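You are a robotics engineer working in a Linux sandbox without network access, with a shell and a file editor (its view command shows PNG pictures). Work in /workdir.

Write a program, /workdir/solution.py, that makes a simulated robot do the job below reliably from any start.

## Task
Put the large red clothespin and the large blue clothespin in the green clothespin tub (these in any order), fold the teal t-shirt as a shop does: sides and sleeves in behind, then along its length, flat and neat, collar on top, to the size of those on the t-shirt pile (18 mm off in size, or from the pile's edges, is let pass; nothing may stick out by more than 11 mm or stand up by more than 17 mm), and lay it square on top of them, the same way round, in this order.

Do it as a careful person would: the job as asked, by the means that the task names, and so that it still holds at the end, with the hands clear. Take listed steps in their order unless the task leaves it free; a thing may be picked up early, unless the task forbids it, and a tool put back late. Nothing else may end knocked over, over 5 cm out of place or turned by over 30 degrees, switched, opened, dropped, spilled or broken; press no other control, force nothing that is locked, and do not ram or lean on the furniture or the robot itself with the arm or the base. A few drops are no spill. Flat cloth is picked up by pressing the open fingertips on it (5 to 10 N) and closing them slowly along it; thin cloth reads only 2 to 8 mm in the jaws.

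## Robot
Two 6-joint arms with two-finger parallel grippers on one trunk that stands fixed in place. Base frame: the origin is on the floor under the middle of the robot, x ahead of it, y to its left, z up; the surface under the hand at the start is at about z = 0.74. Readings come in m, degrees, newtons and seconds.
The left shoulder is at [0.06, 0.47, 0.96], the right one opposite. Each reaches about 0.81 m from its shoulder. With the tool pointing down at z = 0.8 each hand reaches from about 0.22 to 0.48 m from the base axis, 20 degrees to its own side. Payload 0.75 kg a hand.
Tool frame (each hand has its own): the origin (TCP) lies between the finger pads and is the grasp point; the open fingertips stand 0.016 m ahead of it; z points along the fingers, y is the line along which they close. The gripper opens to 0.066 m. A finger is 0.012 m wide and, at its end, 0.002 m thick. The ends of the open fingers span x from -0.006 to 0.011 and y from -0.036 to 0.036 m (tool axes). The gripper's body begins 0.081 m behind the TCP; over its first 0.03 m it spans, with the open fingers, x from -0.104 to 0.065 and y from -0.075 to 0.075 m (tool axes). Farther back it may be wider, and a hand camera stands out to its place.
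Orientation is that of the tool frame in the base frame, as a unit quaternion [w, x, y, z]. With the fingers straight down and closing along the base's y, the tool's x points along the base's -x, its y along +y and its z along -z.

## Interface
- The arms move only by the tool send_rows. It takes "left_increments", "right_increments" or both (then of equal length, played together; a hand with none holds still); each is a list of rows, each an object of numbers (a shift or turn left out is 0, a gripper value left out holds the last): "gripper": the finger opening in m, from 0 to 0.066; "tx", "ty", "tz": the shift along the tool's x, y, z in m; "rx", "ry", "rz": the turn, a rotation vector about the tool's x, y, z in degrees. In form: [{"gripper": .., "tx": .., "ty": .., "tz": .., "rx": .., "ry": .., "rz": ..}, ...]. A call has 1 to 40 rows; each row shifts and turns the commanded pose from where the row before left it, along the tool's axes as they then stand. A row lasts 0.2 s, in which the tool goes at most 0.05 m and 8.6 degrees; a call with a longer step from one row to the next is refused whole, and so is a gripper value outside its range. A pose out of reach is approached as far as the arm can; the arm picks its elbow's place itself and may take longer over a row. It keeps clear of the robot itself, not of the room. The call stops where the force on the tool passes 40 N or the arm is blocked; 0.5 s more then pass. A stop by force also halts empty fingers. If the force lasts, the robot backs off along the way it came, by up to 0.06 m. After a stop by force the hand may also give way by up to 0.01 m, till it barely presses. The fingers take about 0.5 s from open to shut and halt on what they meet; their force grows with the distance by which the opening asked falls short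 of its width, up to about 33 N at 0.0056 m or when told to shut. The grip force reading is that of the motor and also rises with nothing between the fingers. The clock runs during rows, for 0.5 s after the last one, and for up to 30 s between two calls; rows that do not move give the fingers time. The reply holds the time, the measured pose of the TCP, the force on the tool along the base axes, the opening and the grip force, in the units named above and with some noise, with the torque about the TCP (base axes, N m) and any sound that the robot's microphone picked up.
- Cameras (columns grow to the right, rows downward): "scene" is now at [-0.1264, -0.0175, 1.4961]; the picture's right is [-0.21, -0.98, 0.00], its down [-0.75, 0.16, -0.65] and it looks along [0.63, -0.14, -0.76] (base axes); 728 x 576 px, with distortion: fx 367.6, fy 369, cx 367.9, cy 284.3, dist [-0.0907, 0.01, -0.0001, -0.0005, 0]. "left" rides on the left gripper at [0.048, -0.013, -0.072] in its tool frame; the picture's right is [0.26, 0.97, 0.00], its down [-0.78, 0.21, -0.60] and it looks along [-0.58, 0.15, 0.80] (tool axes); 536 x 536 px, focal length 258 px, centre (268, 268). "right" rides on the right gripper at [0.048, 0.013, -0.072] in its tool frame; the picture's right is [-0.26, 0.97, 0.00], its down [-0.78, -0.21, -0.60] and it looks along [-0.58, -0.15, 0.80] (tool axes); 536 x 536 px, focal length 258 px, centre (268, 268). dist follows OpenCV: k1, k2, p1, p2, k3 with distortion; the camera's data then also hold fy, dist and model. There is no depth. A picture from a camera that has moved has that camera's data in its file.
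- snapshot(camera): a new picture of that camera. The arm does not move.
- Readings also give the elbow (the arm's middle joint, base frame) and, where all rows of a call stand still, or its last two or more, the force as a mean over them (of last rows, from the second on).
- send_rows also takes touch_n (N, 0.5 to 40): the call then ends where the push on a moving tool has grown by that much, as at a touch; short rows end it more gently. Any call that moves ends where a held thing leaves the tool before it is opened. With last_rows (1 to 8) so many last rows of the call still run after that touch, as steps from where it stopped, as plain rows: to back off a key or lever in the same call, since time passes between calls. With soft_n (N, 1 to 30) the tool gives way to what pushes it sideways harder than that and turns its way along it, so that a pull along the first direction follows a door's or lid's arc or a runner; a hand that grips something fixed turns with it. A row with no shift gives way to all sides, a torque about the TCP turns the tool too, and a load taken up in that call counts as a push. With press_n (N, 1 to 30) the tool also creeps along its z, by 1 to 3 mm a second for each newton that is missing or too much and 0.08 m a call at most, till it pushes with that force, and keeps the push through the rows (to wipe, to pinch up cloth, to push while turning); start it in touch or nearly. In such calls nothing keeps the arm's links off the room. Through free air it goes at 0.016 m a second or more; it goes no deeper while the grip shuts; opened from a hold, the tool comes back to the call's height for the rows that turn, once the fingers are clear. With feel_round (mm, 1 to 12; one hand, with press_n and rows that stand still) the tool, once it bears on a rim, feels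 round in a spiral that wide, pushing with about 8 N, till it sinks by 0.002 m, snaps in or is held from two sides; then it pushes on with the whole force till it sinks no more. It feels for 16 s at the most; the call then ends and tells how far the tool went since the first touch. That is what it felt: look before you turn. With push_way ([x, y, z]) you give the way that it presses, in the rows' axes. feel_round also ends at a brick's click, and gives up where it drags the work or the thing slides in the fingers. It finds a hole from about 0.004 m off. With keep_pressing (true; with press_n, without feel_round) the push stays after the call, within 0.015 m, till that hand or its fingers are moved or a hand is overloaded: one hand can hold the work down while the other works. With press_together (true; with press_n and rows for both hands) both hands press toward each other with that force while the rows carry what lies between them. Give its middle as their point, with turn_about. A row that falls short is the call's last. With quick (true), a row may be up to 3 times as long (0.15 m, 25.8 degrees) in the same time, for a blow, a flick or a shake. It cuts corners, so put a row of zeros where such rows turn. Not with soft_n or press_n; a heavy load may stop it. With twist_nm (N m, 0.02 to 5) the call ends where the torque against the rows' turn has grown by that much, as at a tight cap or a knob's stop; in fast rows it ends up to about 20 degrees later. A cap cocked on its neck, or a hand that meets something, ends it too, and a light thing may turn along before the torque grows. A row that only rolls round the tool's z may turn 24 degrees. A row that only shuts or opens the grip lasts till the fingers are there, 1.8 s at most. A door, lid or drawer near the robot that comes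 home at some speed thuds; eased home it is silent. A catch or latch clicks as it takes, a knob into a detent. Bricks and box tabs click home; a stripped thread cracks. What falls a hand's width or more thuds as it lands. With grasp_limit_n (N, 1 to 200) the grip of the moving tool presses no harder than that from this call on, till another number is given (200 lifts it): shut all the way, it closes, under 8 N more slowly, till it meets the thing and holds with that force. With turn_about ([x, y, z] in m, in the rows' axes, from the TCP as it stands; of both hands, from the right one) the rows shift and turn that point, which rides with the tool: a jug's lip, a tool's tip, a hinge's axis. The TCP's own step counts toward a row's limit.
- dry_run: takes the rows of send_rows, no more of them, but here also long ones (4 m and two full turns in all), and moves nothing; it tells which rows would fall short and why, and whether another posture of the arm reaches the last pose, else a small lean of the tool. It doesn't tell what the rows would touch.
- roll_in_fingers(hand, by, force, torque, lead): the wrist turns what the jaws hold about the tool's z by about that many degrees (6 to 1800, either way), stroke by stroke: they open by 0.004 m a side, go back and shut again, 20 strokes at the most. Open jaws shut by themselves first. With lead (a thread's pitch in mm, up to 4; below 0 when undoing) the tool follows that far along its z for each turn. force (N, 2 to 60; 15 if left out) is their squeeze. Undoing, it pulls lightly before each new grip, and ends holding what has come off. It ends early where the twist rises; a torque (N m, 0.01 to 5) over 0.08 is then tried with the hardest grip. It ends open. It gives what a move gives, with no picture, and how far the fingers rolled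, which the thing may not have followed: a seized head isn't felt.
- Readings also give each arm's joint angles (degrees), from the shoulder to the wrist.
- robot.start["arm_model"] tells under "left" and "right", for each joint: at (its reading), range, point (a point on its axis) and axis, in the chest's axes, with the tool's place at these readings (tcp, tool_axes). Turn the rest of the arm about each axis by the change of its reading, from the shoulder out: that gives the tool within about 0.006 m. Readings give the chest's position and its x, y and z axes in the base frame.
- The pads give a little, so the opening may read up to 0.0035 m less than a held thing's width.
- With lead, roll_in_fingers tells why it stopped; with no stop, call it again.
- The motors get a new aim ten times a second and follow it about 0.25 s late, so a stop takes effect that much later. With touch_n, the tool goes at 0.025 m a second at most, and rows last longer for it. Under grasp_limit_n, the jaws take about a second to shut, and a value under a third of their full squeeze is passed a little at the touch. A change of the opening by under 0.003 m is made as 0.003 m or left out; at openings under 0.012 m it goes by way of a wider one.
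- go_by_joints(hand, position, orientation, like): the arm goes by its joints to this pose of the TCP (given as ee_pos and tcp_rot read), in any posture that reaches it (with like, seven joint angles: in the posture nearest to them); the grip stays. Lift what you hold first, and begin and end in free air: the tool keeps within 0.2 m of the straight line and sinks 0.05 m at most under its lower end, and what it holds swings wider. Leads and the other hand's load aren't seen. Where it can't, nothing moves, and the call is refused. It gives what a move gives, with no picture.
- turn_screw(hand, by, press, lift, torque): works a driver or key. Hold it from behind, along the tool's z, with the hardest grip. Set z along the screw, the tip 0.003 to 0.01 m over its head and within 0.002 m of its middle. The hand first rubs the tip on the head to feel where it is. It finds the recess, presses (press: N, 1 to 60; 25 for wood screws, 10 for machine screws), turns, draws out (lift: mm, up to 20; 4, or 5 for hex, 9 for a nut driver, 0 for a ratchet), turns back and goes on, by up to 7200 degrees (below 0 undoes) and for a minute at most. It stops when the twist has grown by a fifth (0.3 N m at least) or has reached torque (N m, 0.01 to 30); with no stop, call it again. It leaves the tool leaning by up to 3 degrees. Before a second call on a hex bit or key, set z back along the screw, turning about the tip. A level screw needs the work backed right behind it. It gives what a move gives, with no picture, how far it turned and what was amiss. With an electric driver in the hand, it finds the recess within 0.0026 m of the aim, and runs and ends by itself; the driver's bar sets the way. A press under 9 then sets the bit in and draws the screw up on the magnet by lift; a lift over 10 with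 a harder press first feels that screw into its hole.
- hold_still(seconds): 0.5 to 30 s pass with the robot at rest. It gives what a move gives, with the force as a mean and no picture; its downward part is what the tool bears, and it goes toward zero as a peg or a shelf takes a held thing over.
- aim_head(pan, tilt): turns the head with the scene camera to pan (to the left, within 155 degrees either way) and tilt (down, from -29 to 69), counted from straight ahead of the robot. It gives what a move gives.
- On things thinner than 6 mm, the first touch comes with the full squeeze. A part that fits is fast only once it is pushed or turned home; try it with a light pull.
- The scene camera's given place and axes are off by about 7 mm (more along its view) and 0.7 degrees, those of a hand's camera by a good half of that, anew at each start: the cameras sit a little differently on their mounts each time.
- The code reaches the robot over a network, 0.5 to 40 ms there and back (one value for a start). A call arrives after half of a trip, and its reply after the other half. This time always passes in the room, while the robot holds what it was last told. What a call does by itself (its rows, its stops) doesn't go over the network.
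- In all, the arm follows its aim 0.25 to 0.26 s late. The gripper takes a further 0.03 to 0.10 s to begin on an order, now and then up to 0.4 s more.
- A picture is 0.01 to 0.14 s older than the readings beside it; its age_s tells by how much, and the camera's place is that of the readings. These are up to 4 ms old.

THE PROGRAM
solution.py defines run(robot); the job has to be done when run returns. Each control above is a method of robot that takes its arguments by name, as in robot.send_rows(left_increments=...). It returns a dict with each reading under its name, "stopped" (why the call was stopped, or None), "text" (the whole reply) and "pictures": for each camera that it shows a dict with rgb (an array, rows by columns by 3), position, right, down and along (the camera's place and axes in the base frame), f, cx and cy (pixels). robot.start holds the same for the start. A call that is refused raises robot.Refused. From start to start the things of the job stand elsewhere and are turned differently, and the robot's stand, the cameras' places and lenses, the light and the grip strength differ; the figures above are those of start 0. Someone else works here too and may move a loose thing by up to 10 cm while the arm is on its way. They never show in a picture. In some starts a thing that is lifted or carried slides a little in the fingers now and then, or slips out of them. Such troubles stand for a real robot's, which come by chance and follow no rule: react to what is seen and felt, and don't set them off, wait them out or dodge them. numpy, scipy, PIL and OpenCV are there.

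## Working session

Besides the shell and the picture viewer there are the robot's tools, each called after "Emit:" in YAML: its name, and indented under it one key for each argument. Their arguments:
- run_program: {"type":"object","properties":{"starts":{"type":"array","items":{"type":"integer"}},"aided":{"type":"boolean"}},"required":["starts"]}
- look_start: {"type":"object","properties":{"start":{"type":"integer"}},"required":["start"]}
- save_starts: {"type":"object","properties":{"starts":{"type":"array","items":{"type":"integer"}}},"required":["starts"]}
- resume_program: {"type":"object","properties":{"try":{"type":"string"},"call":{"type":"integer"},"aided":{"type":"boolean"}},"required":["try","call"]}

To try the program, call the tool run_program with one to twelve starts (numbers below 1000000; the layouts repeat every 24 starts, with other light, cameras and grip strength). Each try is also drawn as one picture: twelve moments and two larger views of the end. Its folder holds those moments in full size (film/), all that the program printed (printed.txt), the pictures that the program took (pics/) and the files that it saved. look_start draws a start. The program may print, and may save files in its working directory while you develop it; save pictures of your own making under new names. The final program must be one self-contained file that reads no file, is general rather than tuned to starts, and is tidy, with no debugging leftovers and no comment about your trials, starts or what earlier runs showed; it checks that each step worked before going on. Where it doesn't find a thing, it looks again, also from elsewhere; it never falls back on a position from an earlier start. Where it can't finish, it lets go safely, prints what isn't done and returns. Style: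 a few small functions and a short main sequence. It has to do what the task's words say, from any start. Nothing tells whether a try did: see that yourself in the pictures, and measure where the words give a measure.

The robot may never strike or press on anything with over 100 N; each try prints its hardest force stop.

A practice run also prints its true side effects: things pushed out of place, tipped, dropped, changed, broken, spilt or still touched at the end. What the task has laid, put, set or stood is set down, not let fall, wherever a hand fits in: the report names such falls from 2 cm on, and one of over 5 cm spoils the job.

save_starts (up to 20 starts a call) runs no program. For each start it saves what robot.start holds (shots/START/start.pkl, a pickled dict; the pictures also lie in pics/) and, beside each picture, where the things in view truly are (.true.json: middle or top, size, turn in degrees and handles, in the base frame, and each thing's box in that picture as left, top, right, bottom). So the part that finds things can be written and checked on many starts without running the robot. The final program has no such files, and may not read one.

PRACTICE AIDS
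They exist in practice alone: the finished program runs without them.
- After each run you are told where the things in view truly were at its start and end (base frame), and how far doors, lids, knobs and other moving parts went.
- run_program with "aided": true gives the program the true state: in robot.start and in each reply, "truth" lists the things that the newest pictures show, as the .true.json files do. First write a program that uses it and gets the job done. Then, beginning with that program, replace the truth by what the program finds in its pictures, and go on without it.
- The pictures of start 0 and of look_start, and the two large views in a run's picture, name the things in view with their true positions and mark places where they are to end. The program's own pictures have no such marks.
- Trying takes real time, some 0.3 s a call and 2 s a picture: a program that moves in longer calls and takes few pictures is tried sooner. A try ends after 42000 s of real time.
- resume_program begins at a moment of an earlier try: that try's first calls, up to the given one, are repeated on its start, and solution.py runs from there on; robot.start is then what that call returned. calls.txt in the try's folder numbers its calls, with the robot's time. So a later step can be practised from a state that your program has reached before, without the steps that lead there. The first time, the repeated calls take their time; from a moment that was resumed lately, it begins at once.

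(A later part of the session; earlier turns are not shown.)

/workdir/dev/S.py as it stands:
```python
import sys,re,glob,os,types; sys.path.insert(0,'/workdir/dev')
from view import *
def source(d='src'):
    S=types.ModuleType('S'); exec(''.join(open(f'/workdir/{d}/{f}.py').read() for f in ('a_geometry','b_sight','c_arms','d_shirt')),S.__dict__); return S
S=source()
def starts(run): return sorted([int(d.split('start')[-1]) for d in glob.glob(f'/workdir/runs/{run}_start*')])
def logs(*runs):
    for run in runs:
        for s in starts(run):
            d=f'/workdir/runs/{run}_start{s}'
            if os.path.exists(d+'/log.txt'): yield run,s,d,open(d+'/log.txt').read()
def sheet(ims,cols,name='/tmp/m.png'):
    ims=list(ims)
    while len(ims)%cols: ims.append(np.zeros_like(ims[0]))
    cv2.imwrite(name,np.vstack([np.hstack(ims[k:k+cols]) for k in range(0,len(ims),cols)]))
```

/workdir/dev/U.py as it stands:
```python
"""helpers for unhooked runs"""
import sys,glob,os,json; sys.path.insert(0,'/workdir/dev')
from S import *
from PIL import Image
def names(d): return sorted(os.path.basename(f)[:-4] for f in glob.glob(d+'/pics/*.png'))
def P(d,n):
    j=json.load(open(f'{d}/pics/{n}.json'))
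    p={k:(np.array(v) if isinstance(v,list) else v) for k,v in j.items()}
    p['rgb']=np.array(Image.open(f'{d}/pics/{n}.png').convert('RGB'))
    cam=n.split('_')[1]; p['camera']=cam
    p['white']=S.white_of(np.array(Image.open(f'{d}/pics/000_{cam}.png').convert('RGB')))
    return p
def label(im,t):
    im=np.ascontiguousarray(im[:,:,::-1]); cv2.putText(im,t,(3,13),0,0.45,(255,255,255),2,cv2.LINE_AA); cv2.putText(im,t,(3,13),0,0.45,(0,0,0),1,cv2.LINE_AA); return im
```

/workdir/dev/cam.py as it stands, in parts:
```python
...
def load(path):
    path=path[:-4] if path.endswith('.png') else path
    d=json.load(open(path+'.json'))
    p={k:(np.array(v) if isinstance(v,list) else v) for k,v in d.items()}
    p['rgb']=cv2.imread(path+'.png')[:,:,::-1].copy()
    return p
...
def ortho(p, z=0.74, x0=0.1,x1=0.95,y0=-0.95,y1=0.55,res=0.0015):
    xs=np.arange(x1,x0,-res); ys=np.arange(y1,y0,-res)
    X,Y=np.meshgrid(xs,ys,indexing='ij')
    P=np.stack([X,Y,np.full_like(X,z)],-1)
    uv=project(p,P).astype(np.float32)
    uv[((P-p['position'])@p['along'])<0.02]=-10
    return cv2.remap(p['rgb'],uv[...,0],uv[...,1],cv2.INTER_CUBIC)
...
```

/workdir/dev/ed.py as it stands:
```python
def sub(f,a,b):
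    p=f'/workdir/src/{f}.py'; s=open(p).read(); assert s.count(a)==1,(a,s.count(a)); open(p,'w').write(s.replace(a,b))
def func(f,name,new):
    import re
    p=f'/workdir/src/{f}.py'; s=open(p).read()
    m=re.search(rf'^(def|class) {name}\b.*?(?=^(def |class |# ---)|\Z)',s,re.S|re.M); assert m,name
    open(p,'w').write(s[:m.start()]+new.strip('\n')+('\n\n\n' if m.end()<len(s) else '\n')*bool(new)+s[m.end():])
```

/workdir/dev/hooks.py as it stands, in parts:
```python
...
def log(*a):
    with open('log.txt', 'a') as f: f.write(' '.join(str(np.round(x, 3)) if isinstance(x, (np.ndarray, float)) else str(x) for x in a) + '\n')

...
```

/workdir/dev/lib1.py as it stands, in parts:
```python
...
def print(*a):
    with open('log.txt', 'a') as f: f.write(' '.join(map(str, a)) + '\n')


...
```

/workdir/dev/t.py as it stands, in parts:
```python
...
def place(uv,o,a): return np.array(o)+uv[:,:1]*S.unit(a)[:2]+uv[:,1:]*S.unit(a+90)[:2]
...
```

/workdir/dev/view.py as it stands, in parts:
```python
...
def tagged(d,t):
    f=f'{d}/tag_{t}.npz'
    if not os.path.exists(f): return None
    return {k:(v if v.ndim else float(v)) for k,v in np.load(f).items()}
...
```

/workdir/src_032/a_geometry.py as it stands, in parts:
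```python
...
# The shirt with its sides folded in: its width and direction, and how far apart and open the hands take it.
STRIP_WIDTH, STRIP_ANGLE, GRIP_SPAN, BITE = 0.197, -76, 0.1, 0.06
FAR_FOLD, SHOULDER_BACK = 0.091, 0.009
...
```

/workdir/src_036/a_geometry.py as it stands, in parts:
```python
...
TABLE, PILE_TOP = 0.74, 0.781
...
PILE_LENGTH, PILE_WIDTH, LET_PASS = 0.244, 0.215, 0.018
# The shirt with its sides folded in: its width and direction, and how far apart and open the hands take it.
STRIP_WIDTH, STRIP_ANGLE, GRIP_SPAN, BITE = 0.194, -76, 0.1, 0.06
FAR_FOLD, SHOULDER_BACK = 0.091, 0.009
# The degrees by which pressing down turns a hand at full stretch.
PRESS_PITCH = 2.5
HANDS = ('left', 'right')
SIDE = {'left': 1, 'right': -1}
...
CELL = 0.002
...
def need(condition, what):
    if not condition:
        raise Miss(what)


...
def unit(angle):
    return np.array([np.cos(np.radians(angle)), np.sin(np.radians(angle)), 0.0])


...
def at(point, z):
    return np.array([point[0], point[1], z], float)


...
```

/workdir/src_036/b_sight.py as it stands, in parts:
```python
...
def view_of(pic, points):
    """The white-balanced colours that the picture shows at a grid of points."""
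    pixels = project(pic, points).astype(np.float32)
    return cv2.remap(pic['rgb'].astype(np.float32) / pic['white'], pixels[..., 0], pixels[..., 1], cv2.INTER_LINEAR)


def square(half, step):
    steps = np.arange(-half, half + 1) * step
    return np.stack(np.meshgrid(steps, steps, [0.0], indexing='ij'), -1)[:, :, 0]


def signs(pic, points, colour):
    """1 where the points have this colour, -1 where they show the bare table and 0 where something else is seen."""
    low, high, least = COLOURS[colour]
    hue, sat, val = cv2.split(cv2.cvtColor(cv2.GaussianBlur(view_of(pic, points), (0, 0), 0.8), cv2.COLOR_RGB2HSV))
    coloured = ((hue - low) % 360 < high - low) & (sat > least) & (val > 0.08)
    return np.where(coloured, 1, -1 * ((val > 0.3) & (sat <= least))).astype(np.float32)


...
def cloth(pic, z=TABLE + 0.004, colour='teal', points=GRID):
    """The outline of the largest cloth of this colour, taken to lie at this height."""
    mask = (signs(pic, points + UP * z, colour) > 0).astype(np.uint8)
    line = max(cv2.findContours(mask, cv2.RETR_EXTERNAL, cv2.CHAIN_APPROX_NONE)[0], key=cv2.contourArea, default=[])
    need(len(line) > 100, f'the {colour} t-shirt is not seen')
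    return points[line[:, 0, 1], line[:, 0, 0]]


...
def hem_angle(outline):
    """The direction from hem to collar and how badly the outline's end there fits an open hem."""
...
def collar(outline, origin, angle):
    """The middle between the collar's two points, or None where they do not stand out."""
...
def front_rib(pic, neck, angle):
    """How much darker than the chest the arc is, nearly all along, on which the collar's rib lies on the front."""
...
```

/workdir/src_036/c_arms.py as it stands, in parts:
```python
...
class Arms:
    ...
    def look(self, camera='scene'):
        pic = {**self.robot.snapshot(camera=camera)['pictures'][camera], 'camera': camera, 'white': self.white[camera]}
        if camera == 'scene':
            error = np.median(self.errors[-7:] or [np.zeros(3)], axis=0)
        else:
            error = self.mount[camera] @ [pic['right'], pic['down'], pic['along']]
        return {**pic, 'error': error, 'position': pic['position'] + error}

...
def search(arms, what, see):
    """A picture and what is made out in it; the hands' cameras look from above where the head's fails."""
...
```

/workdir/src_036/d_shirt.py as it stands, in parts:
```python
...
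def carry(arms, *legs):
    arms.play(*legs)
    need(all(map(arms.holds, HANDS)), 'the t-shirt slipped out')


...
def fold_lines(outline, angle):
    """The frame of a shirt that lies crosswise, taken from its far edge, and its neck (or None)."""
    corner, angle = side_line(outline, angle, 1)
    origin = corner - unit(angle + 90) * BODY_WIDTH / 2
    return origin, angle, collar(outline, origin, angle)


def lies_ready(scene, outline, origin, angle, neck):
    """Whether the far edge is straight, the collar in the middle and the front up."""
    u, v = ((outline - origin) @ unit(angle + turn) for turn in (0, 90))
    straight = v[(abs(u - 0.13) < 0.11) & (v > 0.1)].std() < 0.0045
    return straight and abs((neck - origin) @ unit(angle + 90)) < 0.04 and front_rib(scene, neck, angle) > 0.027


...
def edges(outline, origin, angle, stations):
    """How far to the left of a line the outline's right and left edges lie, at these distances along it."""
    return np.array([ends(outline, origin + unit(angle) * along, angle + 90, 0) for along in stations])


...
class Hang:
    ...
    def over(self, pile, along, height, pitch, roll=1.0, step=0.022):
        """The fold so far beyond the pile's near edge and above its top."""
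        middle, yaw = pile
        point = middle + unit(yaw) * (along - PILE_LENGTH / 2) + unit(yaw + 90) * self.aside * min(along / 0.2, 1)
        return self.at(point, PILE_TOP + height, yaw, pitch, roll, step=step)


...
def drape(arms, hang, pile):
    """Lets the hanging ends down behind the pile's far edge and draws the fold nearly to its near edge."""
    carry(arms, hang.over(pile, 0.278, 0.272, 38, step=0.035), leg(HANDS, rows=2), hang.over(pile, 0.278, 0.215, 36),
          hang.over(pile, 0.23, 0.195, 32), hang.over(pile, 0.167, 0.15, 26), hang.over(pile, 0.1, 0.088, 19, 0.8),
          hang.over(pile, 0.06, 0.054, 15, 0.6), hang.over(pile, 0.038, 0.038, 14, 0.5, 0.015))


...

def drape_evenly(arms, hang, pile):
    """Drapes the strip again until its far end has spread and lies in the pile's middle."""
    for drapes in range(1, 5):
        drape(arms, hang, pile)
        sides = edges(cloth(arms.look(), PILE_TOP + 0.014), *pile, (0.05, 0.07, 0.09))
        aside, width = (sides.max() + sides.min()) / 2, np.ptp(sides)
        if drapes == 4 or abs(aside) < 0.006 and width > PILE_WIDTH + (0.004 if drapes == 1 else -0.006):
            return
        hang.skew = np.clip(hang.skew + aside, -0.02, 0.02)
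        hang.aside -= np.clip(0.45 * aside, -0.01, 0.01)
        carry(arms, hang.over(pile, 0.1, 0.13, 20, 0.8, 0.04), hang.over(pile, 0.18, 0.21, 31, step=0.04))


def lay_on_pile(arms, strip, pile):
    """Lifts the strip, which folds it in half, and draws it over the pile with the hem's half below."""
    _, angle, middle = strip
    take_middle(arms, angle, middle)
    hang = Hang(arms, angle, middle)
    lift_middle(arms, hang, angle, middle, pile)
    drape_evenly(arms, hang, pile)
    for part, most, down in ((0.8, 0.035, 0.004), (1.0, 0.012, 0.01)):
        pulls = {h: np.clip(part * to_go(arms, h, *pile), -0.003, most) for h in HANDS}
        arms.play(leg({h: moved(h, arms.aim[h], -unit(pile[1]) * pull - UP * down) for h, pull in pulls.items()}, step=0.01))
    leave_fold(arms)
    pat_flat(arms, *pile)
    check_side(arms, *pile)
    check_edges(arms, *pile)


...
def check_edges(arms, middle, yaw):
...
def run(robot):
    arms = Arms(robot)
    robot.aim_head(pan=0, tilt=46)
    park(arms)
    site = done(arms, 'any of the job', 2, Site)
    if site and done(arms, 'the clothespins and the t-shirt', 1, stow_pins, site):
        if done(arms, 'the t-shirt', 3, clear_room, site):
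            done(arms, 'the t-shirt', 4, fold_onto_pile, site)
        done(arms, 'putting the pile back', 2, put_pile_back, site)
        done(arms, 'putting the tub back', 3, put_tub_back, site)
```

View /tmp/m.png

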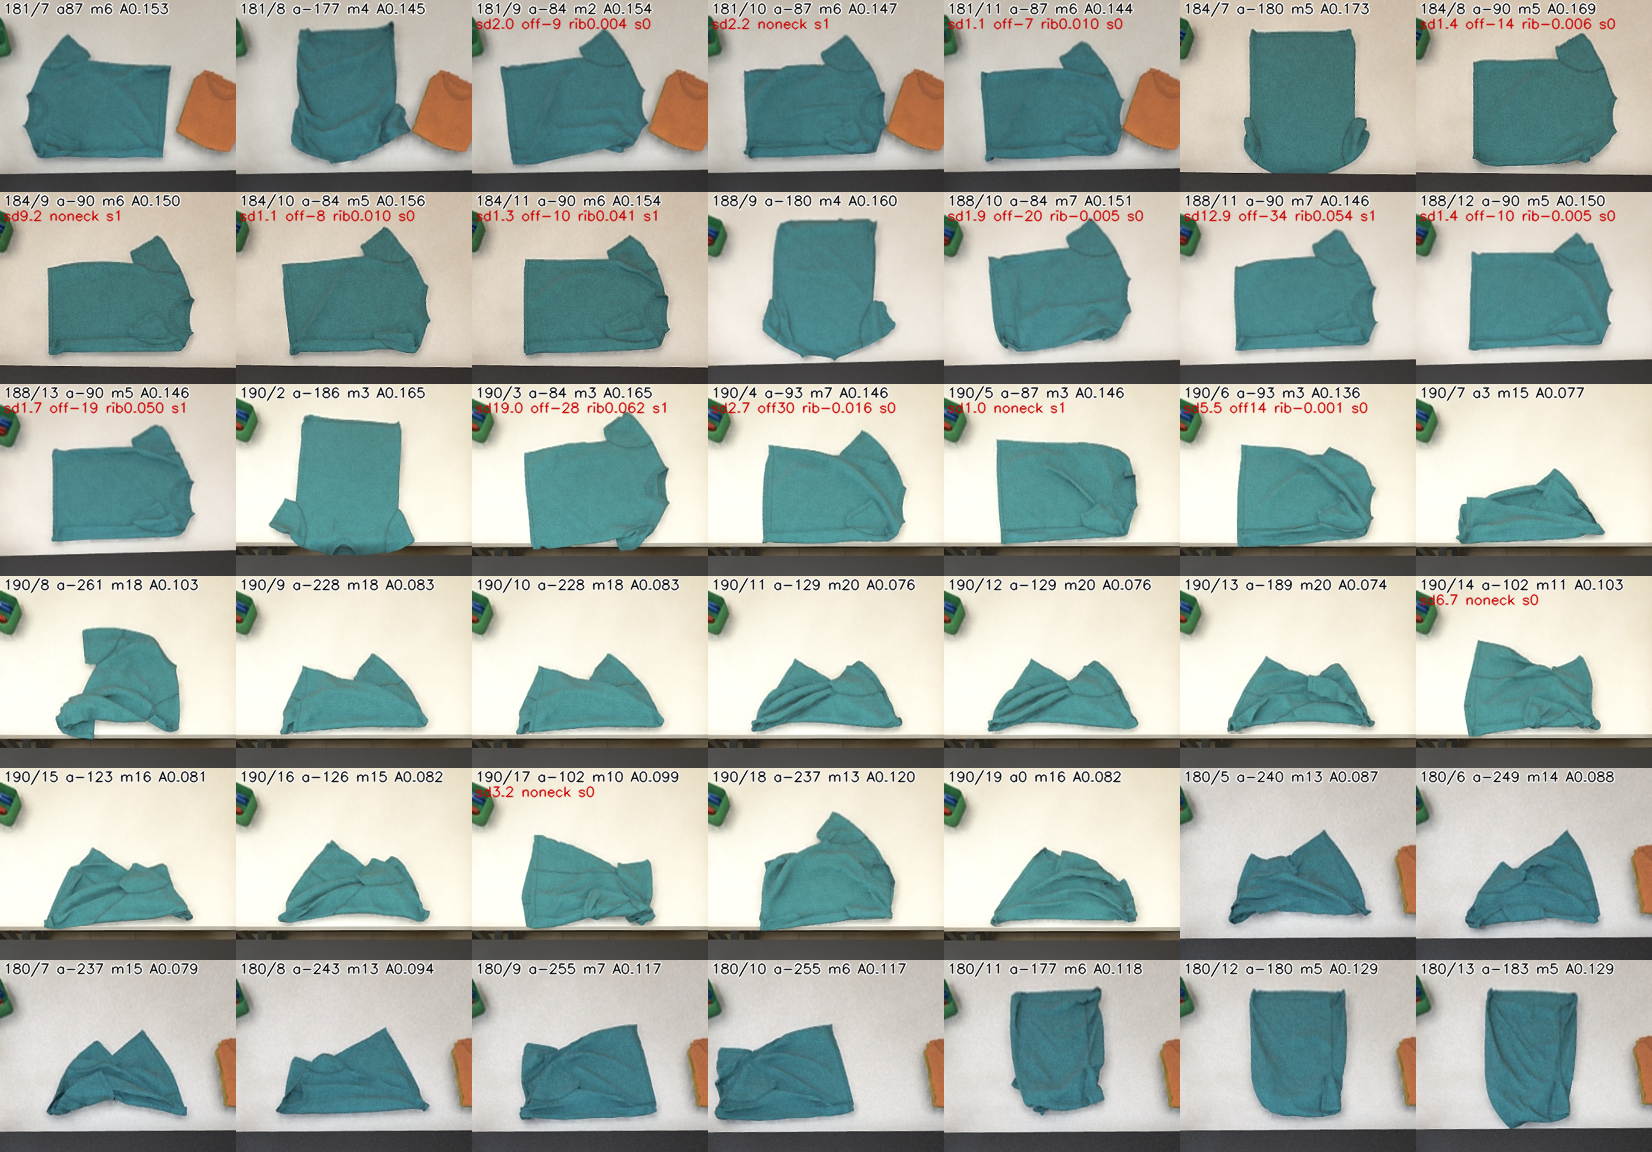

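```bash
cd /workdir/dev; cat > /tmp/a.py <<'E'
from U import *
for run,s,d,L in logs('033','034','036'):
    for m in re.finditer(r'snap scene (layout\d+).*\n<< hem_angle \[(\S+), (\S+)\]\n<< fold_lines (.*)',L):
        org,ax,neck=eval(m[4]); o=S.cloth(tagged(d,m[1])); u,v=((o-org)@S.unit(ax+x) for x in (0,90))
        old=v[(abs(u-0.13)<0.11)&(v>0.1)].std(); new=v[(abs(u-0.11)<0.09)&(v>0.1)].std()
        inner=np.std([v[(abs(u-a)<0.01)&(v>0.1)].min(initial=0.3) for a in np.arange(0.03,0.24,0.02)])
        if max(old,new,inner)>0.0033: print(run,s,m[1],neck is not None,np.round([old*1000,new*1000,inner*1000],1))
E
cat > /tmp/b.py <<'E'
from pks import *
def pleat(pic,m,y,lo,hi,z=0.795):
    c=S.square(40,0.002)[lo:hi]; pts=S.at(m,z)+c[...,:1]*S.unit(y)+c[...,1:2]*S.unit(y+90)
    g=np.where(cv2.erode(np.uint8(S.signs(pic,pts,'teal')>0),np.ones((5,5)))>0,S.view_of(pic,pts)[...,1],np.nan)
    g=cv2.GaussianBlur(g,(3,5),1,sigmaY=3)
    step=np.nan_to_num(abs(np.log(g[:,4:]/g[:,:-4])))
    return round(float(np.percentile(step.max(1),60)),3)
R=[]
for run,s,d,L in logs('033','034','036'):
    for m in re.finditer(r'snap scene (end\d)(.*)',L):
        c,yaw=eval(re.findall(r'<< box (.*)',L[:m.start()])[-1]); blk=L[:m.start()].split('>> lay_on_pile')[-1]
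        ds=re.findall(r'snap scene (drapeevenly\d+)',blk)
        R.append((pleat(tagged(d,m[1]),c,yaw,5,70),f'{run}/{s}({s%24}){m[1]}',re.search(r'top=(\S+)',m[2])[1],[pleat(tagged(d,t),np.array(c)+S.unit(yaw)*0.04,yaw,25,55,0.805) for t in ds]))
for r in sorted(R)[::-1]: print(*r)
E
export PYTHONPATH=.:$PYTHONPATH; python3 /tmp/a.py > /tmp/a.txt & python3 /tmp/b.py; wait; cat /tmp/a.txt
```

```text
0.289 036/189(21)end2 0.816 [0.206, 0.188, 0.173, 0.289]
0.262 036/183(15)end1 0.82 [0.23, 0.328]
0.229 036/189(21)end1 0.82 [0.226, 0.254]
0.212 033/141(21)end1 0.819 [0.179, 0.21]
0.189 036/172(4)end2 0.823 [0.124, 0.305]
0.177 036/172(4)end1 0.818 [0.345, 0.343]
0.155 033/124(4)end1 0.813 [0.171, 0.173]
0.141 034/167(23)end1 0.818 [0.224, 0.197, 0.168, 0.147]
0.136 036/182(14)end1 0.811 [0.159]
0.131 033/141(21)end2 0.825 [0.201]
0.121 036/182(14)end2 0.812 [0.052, 0.061, 0.065]
0.118 036/179(11)end2 0.815 [0.161, 0.141, 0.176, 0.173]
0.117 034/147(3)end1 0.812 [0.073, 0.068]
0.108 036/183(15)end2 0.814 [0.112, 0.139]
0.107 036/184(16)end2 0.811 [0.072, 0.058]
0.106 034/159(15)end1 0.814 [0.18, 0.126]
0.102 033/125(5)end1 0.811 [0.071, 0.066, 0.076]
0.101 036/180(12)end1 0.81 [0.123, 0.119]
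0.087 036/179(11)end1 0.82 [0.126, 0.137, 0.094, 0.109]
0.087 034/154(10)end1 0.817 [0.079, 0.074]
0.084 033/134(14)end1 0.812 [0.06, 0.042, 0.062, 0.059]
0.083 036/181(13)end1 0.809 [0.057, 0.065]
0.083 033/140(20)end1 0.812 [0.073, 0.055]
0.082 036/175(7)end2 0.812 [0.071, 0.067]
0.081 034/144(0)end2 0.812 [0.16, 0.166, 0.085]
0.08 033/142(22)end1 0.812 [0.052, 0.095, 0.076, 0.051]
0.079 033/131(11)end1 0.811 [0.086, 0.074]
0.078 036/174(6)end1 0.811 [0.068]
0.078 033/138(18)end1 0.812 [0.092, 0.07]
0.077 036/175(7)end1 0.81 [0.081, 0.084]
0.076 034/144(0)end1 0.81 [0.071, 0.058, 0.066, 0.082]
0.072 034/145(1)end1 0.809 [0.061]
0.072 033/128(8)end1 0.813 [0.084, 0.073]
0.072 033/124(4)end2 0.811 [0.077, 0.076]
0.07 036/181(13)end2 0.811 [0.071]
0.07 034/157(13)end1 0.813 [0.053, 0.061]
0.07 033/126(6)end1 0.811 [0.066, 0.056, 0.058]
0.068 034/161(17)end1 0.81 [0.058, 0.059, 0.055]
0.065 034/153(9)end1 0.812 [0.051, 0.05, 0.046]
0.064 036/188(20)end1 0.81 [0.041]
0.064 036/184(16)end1 0.811 [0.052]
0.064 036/174(6)end2 0.811 [0.052]
0.063 034/151(7)end1 0.811 [0.051, 0.054]
0.058 033/136(16)end1 0.812 [0.044, 0.045]
0.055 034/163(19)end1 0.808 [0.071, 0.089]
033 126 layout3 True [5.3 2.9 5. ]
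033 126 layout9 True [2.6 2.7 3.6]
034 165 layout4 True [11.  11.3 12.8]
034 165 layout7 True [15.7 16.  17.4]
036 174 layout3 True [3.4 1.7 3.2]
036 180 layout3 True [3.7 3.8 4.1]
036 183 layout6 True [3.6 3.3 4.1]
036 184 layout9 False [ 9.2 10.  11.5]
036 188 layout11 True [12.3 13.4 14.1]
036 190 layout3 True [19.  20.4 19.9]
036 190 layout6 True [5.5 1.8 6. ]
```

```bash
cd /workdir/dev; cat > /tmp/a.py <<'E'
from U import *
ims=[]
for run,s,t in (('034',165,4),('034',165,7),('036',184,9),('036',188,11),('036',190,3),('036',174,3)):
    d=f'/workdir/runs/{run}_start{s}'; p=tagged(d,f'layout{t}'); o=S.cloth(p); org,ax,neck=S.fold_lines(o,S.hem_angle(o)[0])
    im=label(ortho(p,0.744,0.15,0.8,-0.35,0.35,0.0016),f'{s}/{t} hem{S.hem_angle(o)[0]} ax{ax:.0f}')
    px=lambda q:(int((0.35-q[1])/0.0016),int((0.8-q[0])/0.0016))
    for a,b in (((0,0.1725),(0.4,0.1725)),((0,0),(0.5,0)),((0.02,0.1),(0.02,0.2)),((0.24,0.1),(0.24,0.2))):
        cv2.line(im,*[px(org+S.unit(ax)*q[0]+S.unit(ax+90)*q[1]) for q in (a,b)],(0,0,255),1)
    ims.append(im)
sheet(ims,3)
E
PYTHONPATH=.:$PYTHONPATH python3 /tmp/a.py
```

```text
(no output)
```

View /tmp/m.png

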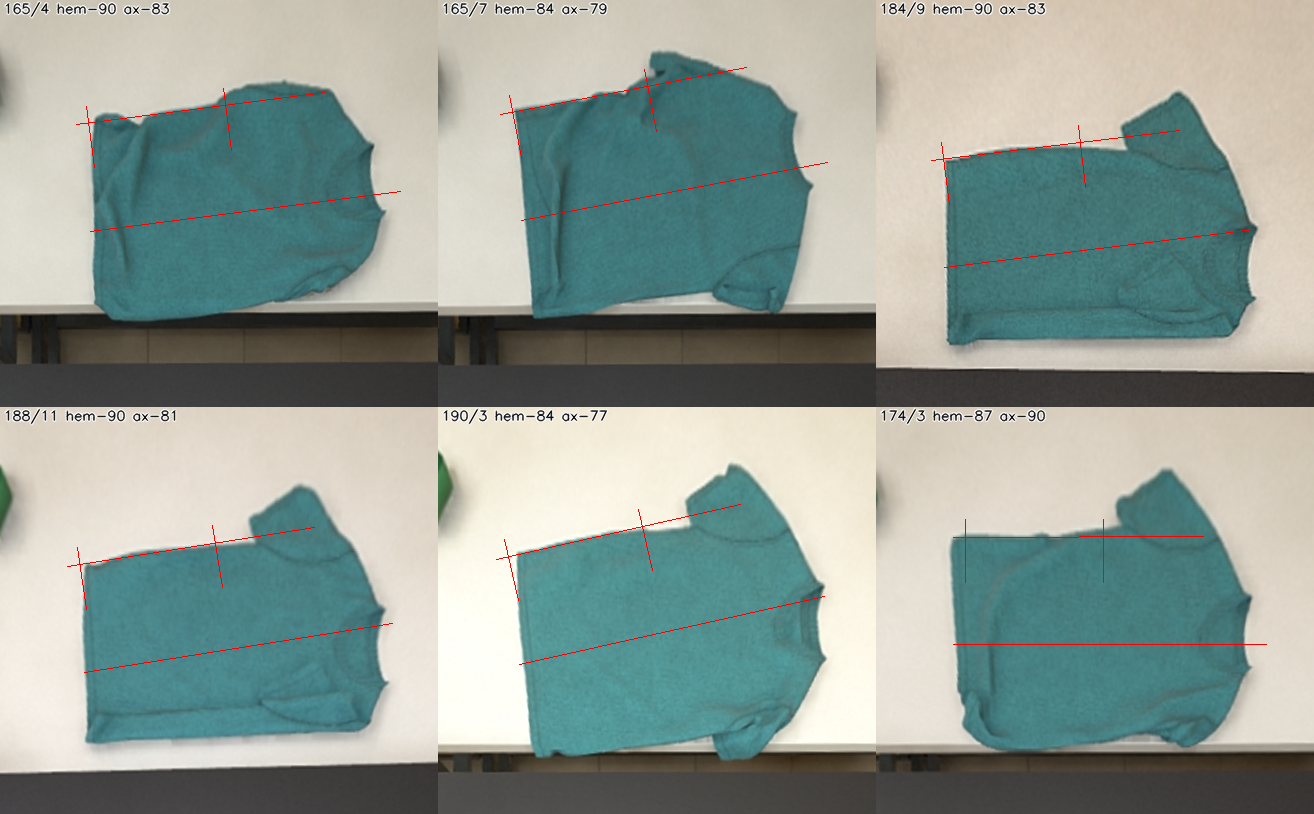

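```bash
cd /workdir; grep -n "roll\b.*=\|\.roll\|\.wider" dev/x02[6-9].py dev/x03[0-3].py | cut -c1-200; grep -n "hang\.roll\|hang\.wider\|self.roll, " src_0*/d_shirt.py | cut -c1-160; cd dev; cat > /tmp/b.py <<'E'
from pks import *
def pleat(pic,m,y,lo,hi,z=0.795):
    c=S.square(40,0.002)[lo:hi]; pts=S.at(m,z)+c[...,:1]*S.unit(y)+c[...,1:2]*S.unit(y+90)
    g=np.where(cv2.erode(np.uint8(S.signs(pic,pts,'teal')>0),np.ones((5,5)))>0,S.view_of(pic,pts)[...,1],np.nan)
    g=cv2.GaussianBlur(g,(3,5),1,sigmaY=3)
    step=np.nan_to_num(abs(np.log(g[:,4:]/g[:,:-4])))
    return round(float(np.percentile(step.max(1),60)),2)
for run,s,d,L in logs('028','029','030','031','032'):
    seq=[]
    for m in re.finditer(r'DRAPE \d+ (\{.*\}) (\[.*\])\n(?:.*\n){0,3}?#\d+ snap scene (\w+)',L):
        h=eval(m[1]); c,yaw=eval(m[2]); seq.append((h.get('roll'),h.get('wider'),pleat(tagged(d,m[3]),np.array(c)+S.unit(yaw)*0.04,yaw,25,55,0.805)))
    if seq and max(q[2] for q in seq)>0.14: print(run,s,s%24,seq)
for run,s,t in (('034',165,4),('034',165,7),('036',184,9),('036',188,11),('036',190,3),('036',174,3)):
    p=tagged(f'/workdir/runs/{run}_start{s}',f'layout{t}'); o=S.cloth(p); org,ax,neck=S.fold_lines(o,S.hem_angle(o)[0]); u,v=((o-org)@S.unit(ax+x) for x in (0,90))
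    print(s,t,v[(abs(u-0.145)<0.095)&(v>0.1)].std(),neck is not None and S.front_rib(p,neck,ax))
E
PYTHONPATH=.:$PYTHONPATH python3 /tmp/b.py
```

```text
dev/x026.py:30:        carry(arms, hang.at(middle, 0.82, angle, roll=0, part=0.5, step=0.02), hang.at(middle, 0.85, angle, roll=0, part=0.5, step=0.02)); shot(arms, name + 'u', angle, middle)
dev/x026.py:58:            arms.play(hang.at(middle - unit(angle) * 0.04, 0.775, angle, roll=0, part=0.5)); let_go(arms)
dev/x028.py:19:            hang.wider = 0.021; return
dev/x028.py:21:            hang.wider, hang.roll, hang.skew = wider, roll, skew
src_024/d_shirt.py:238:        self.roll, self.wider = 22, 0.013
src_024/d_shirt.py:242:                                  self.outs[h] + roll * self.roll, pitch, (1, 1.2, 3)) for h in HANDS}, step=step)
src_025/d_shirt.py:250:        self.roll, self.wider = 22, 0.013
src_025/d_shirt.py:254:                                  self.outs[h] + roll * self.roll, pitch, (1, 1.2, 3)) for h in HANDS}, step=step)
src_026/d_shirt.py:250:        self.roll, self.wider = 22, 0.013
src_026/d_shirt.py:254:                                  self.outs[h] + roll * self.roll, pitch, (1, 1.2, 3)) for h in HANDS}, step=step)
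src_027/d_shirt.py:275:        self.roll, self.wider = 22, 0.013
src_027/d_shirt.py:279:                                  self.outs[h] + roll * self.roll, pitch, (1, 1.2, 3)) for h in HANDS}, step=step)
src_028/d_shirt.py:280:        self.roll, self.wider, self.skew = 22, 0.013, 0.0
src_028/d_shirt.py:285:                                  self.outs[h] + roll * self.roll, pitch, (1, 1.2, 3)) for h, s in SIDE.items()}, step=step)
src_029/d_shirt.py:307:        self.roll, self.wider, self.skew = 22, 0.018, -0.006
src_029/d_shirt.py:312:                                  self.outs[h] + roll * self.roll, pitch, (1, 1.2, 3)) for h, s in SIDE.items()}, step=step)
src_030/d_shirt.py:307:        self.roll, self.wider, self.skew = 22, 0.018, -0.006
src_030/d_shirt.py:312:                                  self.outs[h] + roll * self.roll, pitch, (1, 1.2, 3)) for h, s in SIDE.items()}, step=step)
src_031/d_shirt.py:314:        self.roll, self.wider, self.skew = 22, 0.018, -0.006
src_031/d_shirt.py:321:            poses[h] = straddling(h, at(point, z) + off, angle, self.outs[h] + roll * self.roll, pitch, (1, 1.2, 3))
src_032/d_shirt.py:323:        self.roll, self.wider, self.skew = 22, 0.018, -0.006
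src_032/d_shirt.py:330:            poses[h] = straddling(h, at(point, z) + off, angle, self.outs[h] + roll * self.roll, pitch, (1, 1.2, 3))
src_033/d_shirt.py:328:        self.roll, self.wider, self.skew, self.aside = 22, 0.018, 0.003, -0.002
src_033/d_shirt.py:335:            poses[h] = straddling(h, at(point, z) + off, angle, self.outs[h] + roll * self.roll, pitch, (1, 1.2, 3))
src_034/d_shirt.py:328:        self.roll, self.wider, self.skew, self.aside = 22, 0.018, 0.003, -0.002
src_034/d_shirt.py:335:            poses[h] = straddling(h, at(point, z) + off, angle, self.outs[h] + roll * self.roll, pitch, (1, 1.2, 3))
src_035/d_shirt.py:333:        self.roll, self.wider, self.skew, self.aside = 22, 0.018, 0.003, -0.002
src_035/d_shirt.py:340:            poses[h] = straddling(h, at(point, z) + off, angle, self.outs[h] + roll * self.roll, pitch, (1, 1.2, 3))
src_036/d_shirt.py:333:        self.roll, self.wider, self.skew, self.aside = 22, 0.018, 0.003, -0.002
src_036/d_shirt.py:340:            poses[h] = straddling(h, at(point, z) + off, angle, self.outs[h] + roll * self.roll, pitch, (1, 1.2, 3))
029 35 11 [(22, 0.018, 0.3), (22, 0.018, 0.25), (22, 0.018, 0.24), (22, 0.018, 0.19)]
029 46 22 [(22, 0.018, 0.17), (22, 0.018, 0.13), (22, 0.018, 0.19)]
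030 4 4 [(22, 0.018, 0.14), (22, 0.018, 0.16)]
030 6 6 [(22, 0.018, 0.16), (22, 0.018, 0.12), (22, 0.018, 0.12)]
030 44 20 [(22, 0.018, 0.15), (22, 0.018, 0.14), (22, 0.018, 0.12), (22, 0.018, 0.1)]
030 46 22 [(22, 0.018, 0.32), (22, 0.018, 0.21)]
031 52 4 [(22, 0.018, 0.16)]
031 59 11 [(22, 0.018, 0.35), (22, 0.018, 0.17), (22, 0.018, 0.16)]
032 76 4 [(22, 0.018, 0.22)]
032 83 11 [(22, 0.018, 0.15), (22, 0.018, 0.08), (22, 0.018, 0.1), (22, 0.018, 0.08)]
032 94 22 [(22, 0.018, 0.14), (22, 0.018, 0.17), (22, 0.018, 0.15), (22, 0.018, 0.09)]
032 107 11 [(22, 0.018, 0.17), (22, 0.018, 0.08)]
032 117 21 [(22, 0.018, 0.23), (22, 0.018, 0.19), (22, 0.018, 0.2)]
165 4 0.005641655233241397 0.057224154
165 7 0.0038567940585193224 0.0056328475
184 9 0.0028455330715423045 False
188 11 0.002771429770297872 0.05383861
190 3 0.0023952765042283665 0.062465966
174 3 0.003631550102153768 0.057668805
```

```bash
cd /workdir/dev; export PYTHONPATH=.:$PYTHONPATH; cat > /tmp/e.py <<'E'
from ed import sub, func
sub('a_geometry','BITE = 0.194, -76, 0.1, 0.06','BITE = 0.197, -76, 0.1, 0.06')
sub('a_geometry','SHOULDER_BACK = 0.091,','SHOULDER_BACK = 0.093,')
sub('d_shirt','abs(u - 0.13) < 0.11','abs(u - 0.145) < 0.095')
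open('/workdir/src/b_sight.py','a').write('''

def pleat(pic, middle, yaw, start):
    """How sharply light and shade change across the shirt on the pile, for much of the way from start to the collar."""
    cells = square(40, CELL)[40 + round(start / CELL):73]
    points = at(middle, PILE_TOP + 0.02) + cells[..., :1] * unit(yaw) + cells[..., 1:2] * unit(yaw + 90)
    shirt = cv2.erode(np.uint8(signs(pic, points, 'teal') > 0), np.ones((5, 5)))
    light = cv2.GaussianBlur(np.where(shirt, view_of(pic, points)[..., 1], np.nan), (3, 5), 1, sigmaY=3)
    return np.percentile(np.nan_to_num(abs(np.log(light[:, 4:] / light[:, :-4]))).max(1), 60)
''')
func('d_shirt','drape_evenly','''
def drape_evenly(arms, hang, pile):
    """Drapes the strip again until its far end has spread without a pleat and lies in the pile's middle."""
    for drapes in range(1, 8):
        drape(arms, hang, pile)
        scene = arms.look()
        sides = edges(cloth(scene, PILE_TOP + 0.014), *pile, (0.05, 0.07, 0.09))
        aside, width = (sides.max() + sides.min()) / 2, np.ptp(sides)
        even = drapes > 3 or abs(aside) < 0.006 and width > PILE_WIDTH + (0.004 if drapes == 1 else -0.006)
        if drapes == 7 or even and pleat(scene, *pile, 0.01) < PLEAT:
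            return
        hang.skew = np.clip(hang.skew + aside, -0.02, 0.02)
        hang.aside -= np.clip(0.45 * aside, -0.01, 0.01)
        carry(arms, hang.over(pile, 0.1, 0.13, 20, 0.8, 0.04), hang.over(pile, 0.18, 0.21, 31, step=0.04))
''')
sub('a_geometry',"HANDS = ('left', 'right')","# The contrast from which a shadow on the folded shirt counts as a pleat.\nPLEAT = 0.175\nHANDS = ('left', 'right')")
func('d_shirt','check_edges','''
def check_top(arms, middle, yaw):
    """Looks at the stack from above for pleats, for cloth that sticks out and for the shirt's size and place."""
    scene, cells = arms.look(), square(100, CELL)
    need(pleat(scene, middle, yaw, -0.07) < PLEAT, 'the t-shirt has a pleat')
    outline = cloth(scene, PILE_TOP + 0.014) - middle
    body, out, most = np.percentile([outline @ unit(yaw + turn) for turn in (0, 180, 90, -90)], (95, 98, 100), axis=1)
    need((most - body).max() < 0.012, 'a part of the t-shirt sticks out')
    out -= np.repeat([PILE_LENGTH, PILE_WIDTH], 2) / 2
    need(abs(np.r_[out, out[::2] + out[1::2]]).max() < LET_PASS, 'the t-shirt does not lie square on the pile')
    beside = np.maximum(abs(cells @ unit(yaw)) - PILE_LENGTH / 2, abs(cells @ unit(yaw + 90)) - PILE_WIDTH / 2) > LET_PASS
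    need((signs(scene, at(middle, PILE_TOP - 0.01) + cells, 'orange')[beside] > 0).sum() < 150, 'the pile has been moved')
''')
sub('d_shirt','    check_edges(arms, *pile)','    check_top(arms, *pile)')
sub('d_shirt',"'the t-shirt', 4, fold_onto_pile","'the t-shirt', 5, fold_onto_pile")
E
python3 /tmp/e.py; cat > /tmp/a.py <<'E'
from pks import *
import pickle,warnings; warnings.simplefilter('error')
K=[k for k in pickle.load(open('/tmp/K2.pkl','rb')) if k['name'][:3]>'032']; ok=0
for k in K:
    A=type('A',(),{'look':lambda s:k['pic']})(); pl=S.pleat(k['pic'],k['m'],k['yaw'],-0.07)
    try: S.check_top(A,k['m'],k['yaw']); ok+=1; pl>0.12 and print('   ok',k['name'],round(pl,3),k['top'])
    except S.Miss as m: print(k['name'],m,round(pl,3),k['top'])
print(ok,len(K))
E
python3 /tmp/a.py; cd /workdir; python3 dev/mk.py src/a_geometry.py src/b_sight.py src/c_arms.py src/d_shirt.py; cp solution.py /workdir/dev/final_037.py; cp -r src src_037; cd /tmp && python3 /workdir/dev/t.py 0 2>&1 | grep -v WRIST | tail -4
```

```text
033/124(4)1 a part of the t-shirt sticks out 0.149 0.813
033/141(21)1 the t-shirt has a pleat 0.211 0.819
   ok 033/141(21)2 0.135 0.825
034/144(0)1 a part of the t-shirt sticks out 0.074 0.81
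   ok 034/167(23)1 0.141 0.818
035/206(14)2 a part of the t-shirt sticks out 0.076 None
035/206(14)3 the t-shirt does not lie square on the pile 0.07 None
035/207(15)1 the t-shirt has a pleat 0.175 None
035/208(16)1 the t-shirt does not lie square on the pile 0.085 None
036/172(4)1 the t-shirt has a pleat 0.181 0.818
036/172(4)2 the t-shirt has a pleat 0.191 0.823
036/174(6)1 the t-shirt does not lie square on the pile 0.081 0.811
036/175(7)2 the t-shirt does not lie square on the pile 0.083 0.812
036/179(11)1 the t-shirt does not lie square on the pile 0.089 0.82
036/181(13)1 the t-shirt does not lie square on the pile 0.08 0.809
036/181(13)2 the t-shirt does not lie square on the pile 0.07 0.811
   ok 036/182(14)1 0.136 0.811
036/183(15)1 the t-shirt has a pleat 0.274 0.82
036/184(16)2 the t-shirt does not lie square on the pile 0.116 0.811
036/189(21)1 the t-shirt has a pleat 0.237 0.82
036/189(21)2 the t-shirt has a pleat 0.287 0.816
42 60
Not done: the t-shirt (the t-shirt does not come to lie flat)
0 1795.1
Exception ignored in: <_io.FileIO name='/tmp/K2.pkl' mode='rb' closefd=True>
Traceback (most recent call last):
  File "/tmp/a.py", line 3, in <module>
    K=[k for k in pickle.load(open('/tmp/K2.pkl','rb')) if k['name'][:3]>'032']; ok=0
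ResourceWarning: unclosed file <_io.BufferedReader name='/tmp/K2.pkl'>
```

```bash
cd /workdir; ls; cmp solution.py dev/final_037.py && echo same; wc solution.py; ls /workdir/runs 2>/dev/null | tail -20
```

```text
__pycache__
dev
model
pics
runs
shots
solution.py
src
src023
src_024
src_025
src_026
src_027
src_028
src_029
src_030
src_031
src_032
src_033
src_034
src_035
src_036
src_037
start0
same
 1216  7828 58727 solution.py
035_start204
035_start205
035_start206
035_start207
035_start208
035_start209
035_start210
035_start211
036_start172
036_start174
036_start175
036_start179
036_start180
036_start181
036_start182
036_start183
036_start184
036_start188
036_start189
036_start190
```

```bash
cd /workdir; printf 'def run(robot):\n    return\n' > solution.py
```

```text
(no output)
```

Emit:
resume_program:
  try: "036_start182"
  call: 1

```text
start 182: the program ran to its end; ended at 1 s after 0 calls; force stops 0; side effects: none; picture: runs/037_start182/film.png
truly, at the start (base frame, m): large red clothespin middle [0.257, 0.2, 0.748], turned -89.0 degrees; peg tub top [0.592, 0.27, 0.744], turned -51.0 degrees; large blue clothespin middle [0.337, 0.189, 0.748], turned -130.0 degrees; teal t-shirt middle [0.475, -0.059, 0.768], its own corners (two of the hem, then the upper outer ends) [[0.478, -0.102, 0.743], [0.418, -0.089, 0.741], [0.491, 0.082, 0.741], [0.519, -0.136, 0.745]], the middle of its top edge [0.533, -0.107, 0.742], 22% lying open; green clothespin tub middle [0.592, 0.27, 0.76], turned -51.0 degrees
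truly, at the end (base frame, m): large red clothespin middle [0.257, 0.2, 0.748], turned -89.0 degrees; peg tub top [0.592, 0.27, 0.744], turned -51.0 degrees; large blue clothespin middle [0.337, 0.189, 0.748], turned -130.0 degrees; teal t-shirt middle [0.475, -0.059, 0.768], its own corners (two of the hem, then the upper outer ends) [[0.478, -0.102, 0.743], [0.418, -0.089, 0.741], [0.491, 0.082, 0.741], [0.519, -0.136, 0.745]], the middle of its top edge [0.533, -0.107, 0.742], 22% lying open; green clothespin tub middle [0.592, 0.27, 0.76], turned -51.0 degrees
```

```bash
cd /workdir; cp dev/final_037.py solution.py; wc solution.py
```

```text
 1216  7828 58727 solution.py
```

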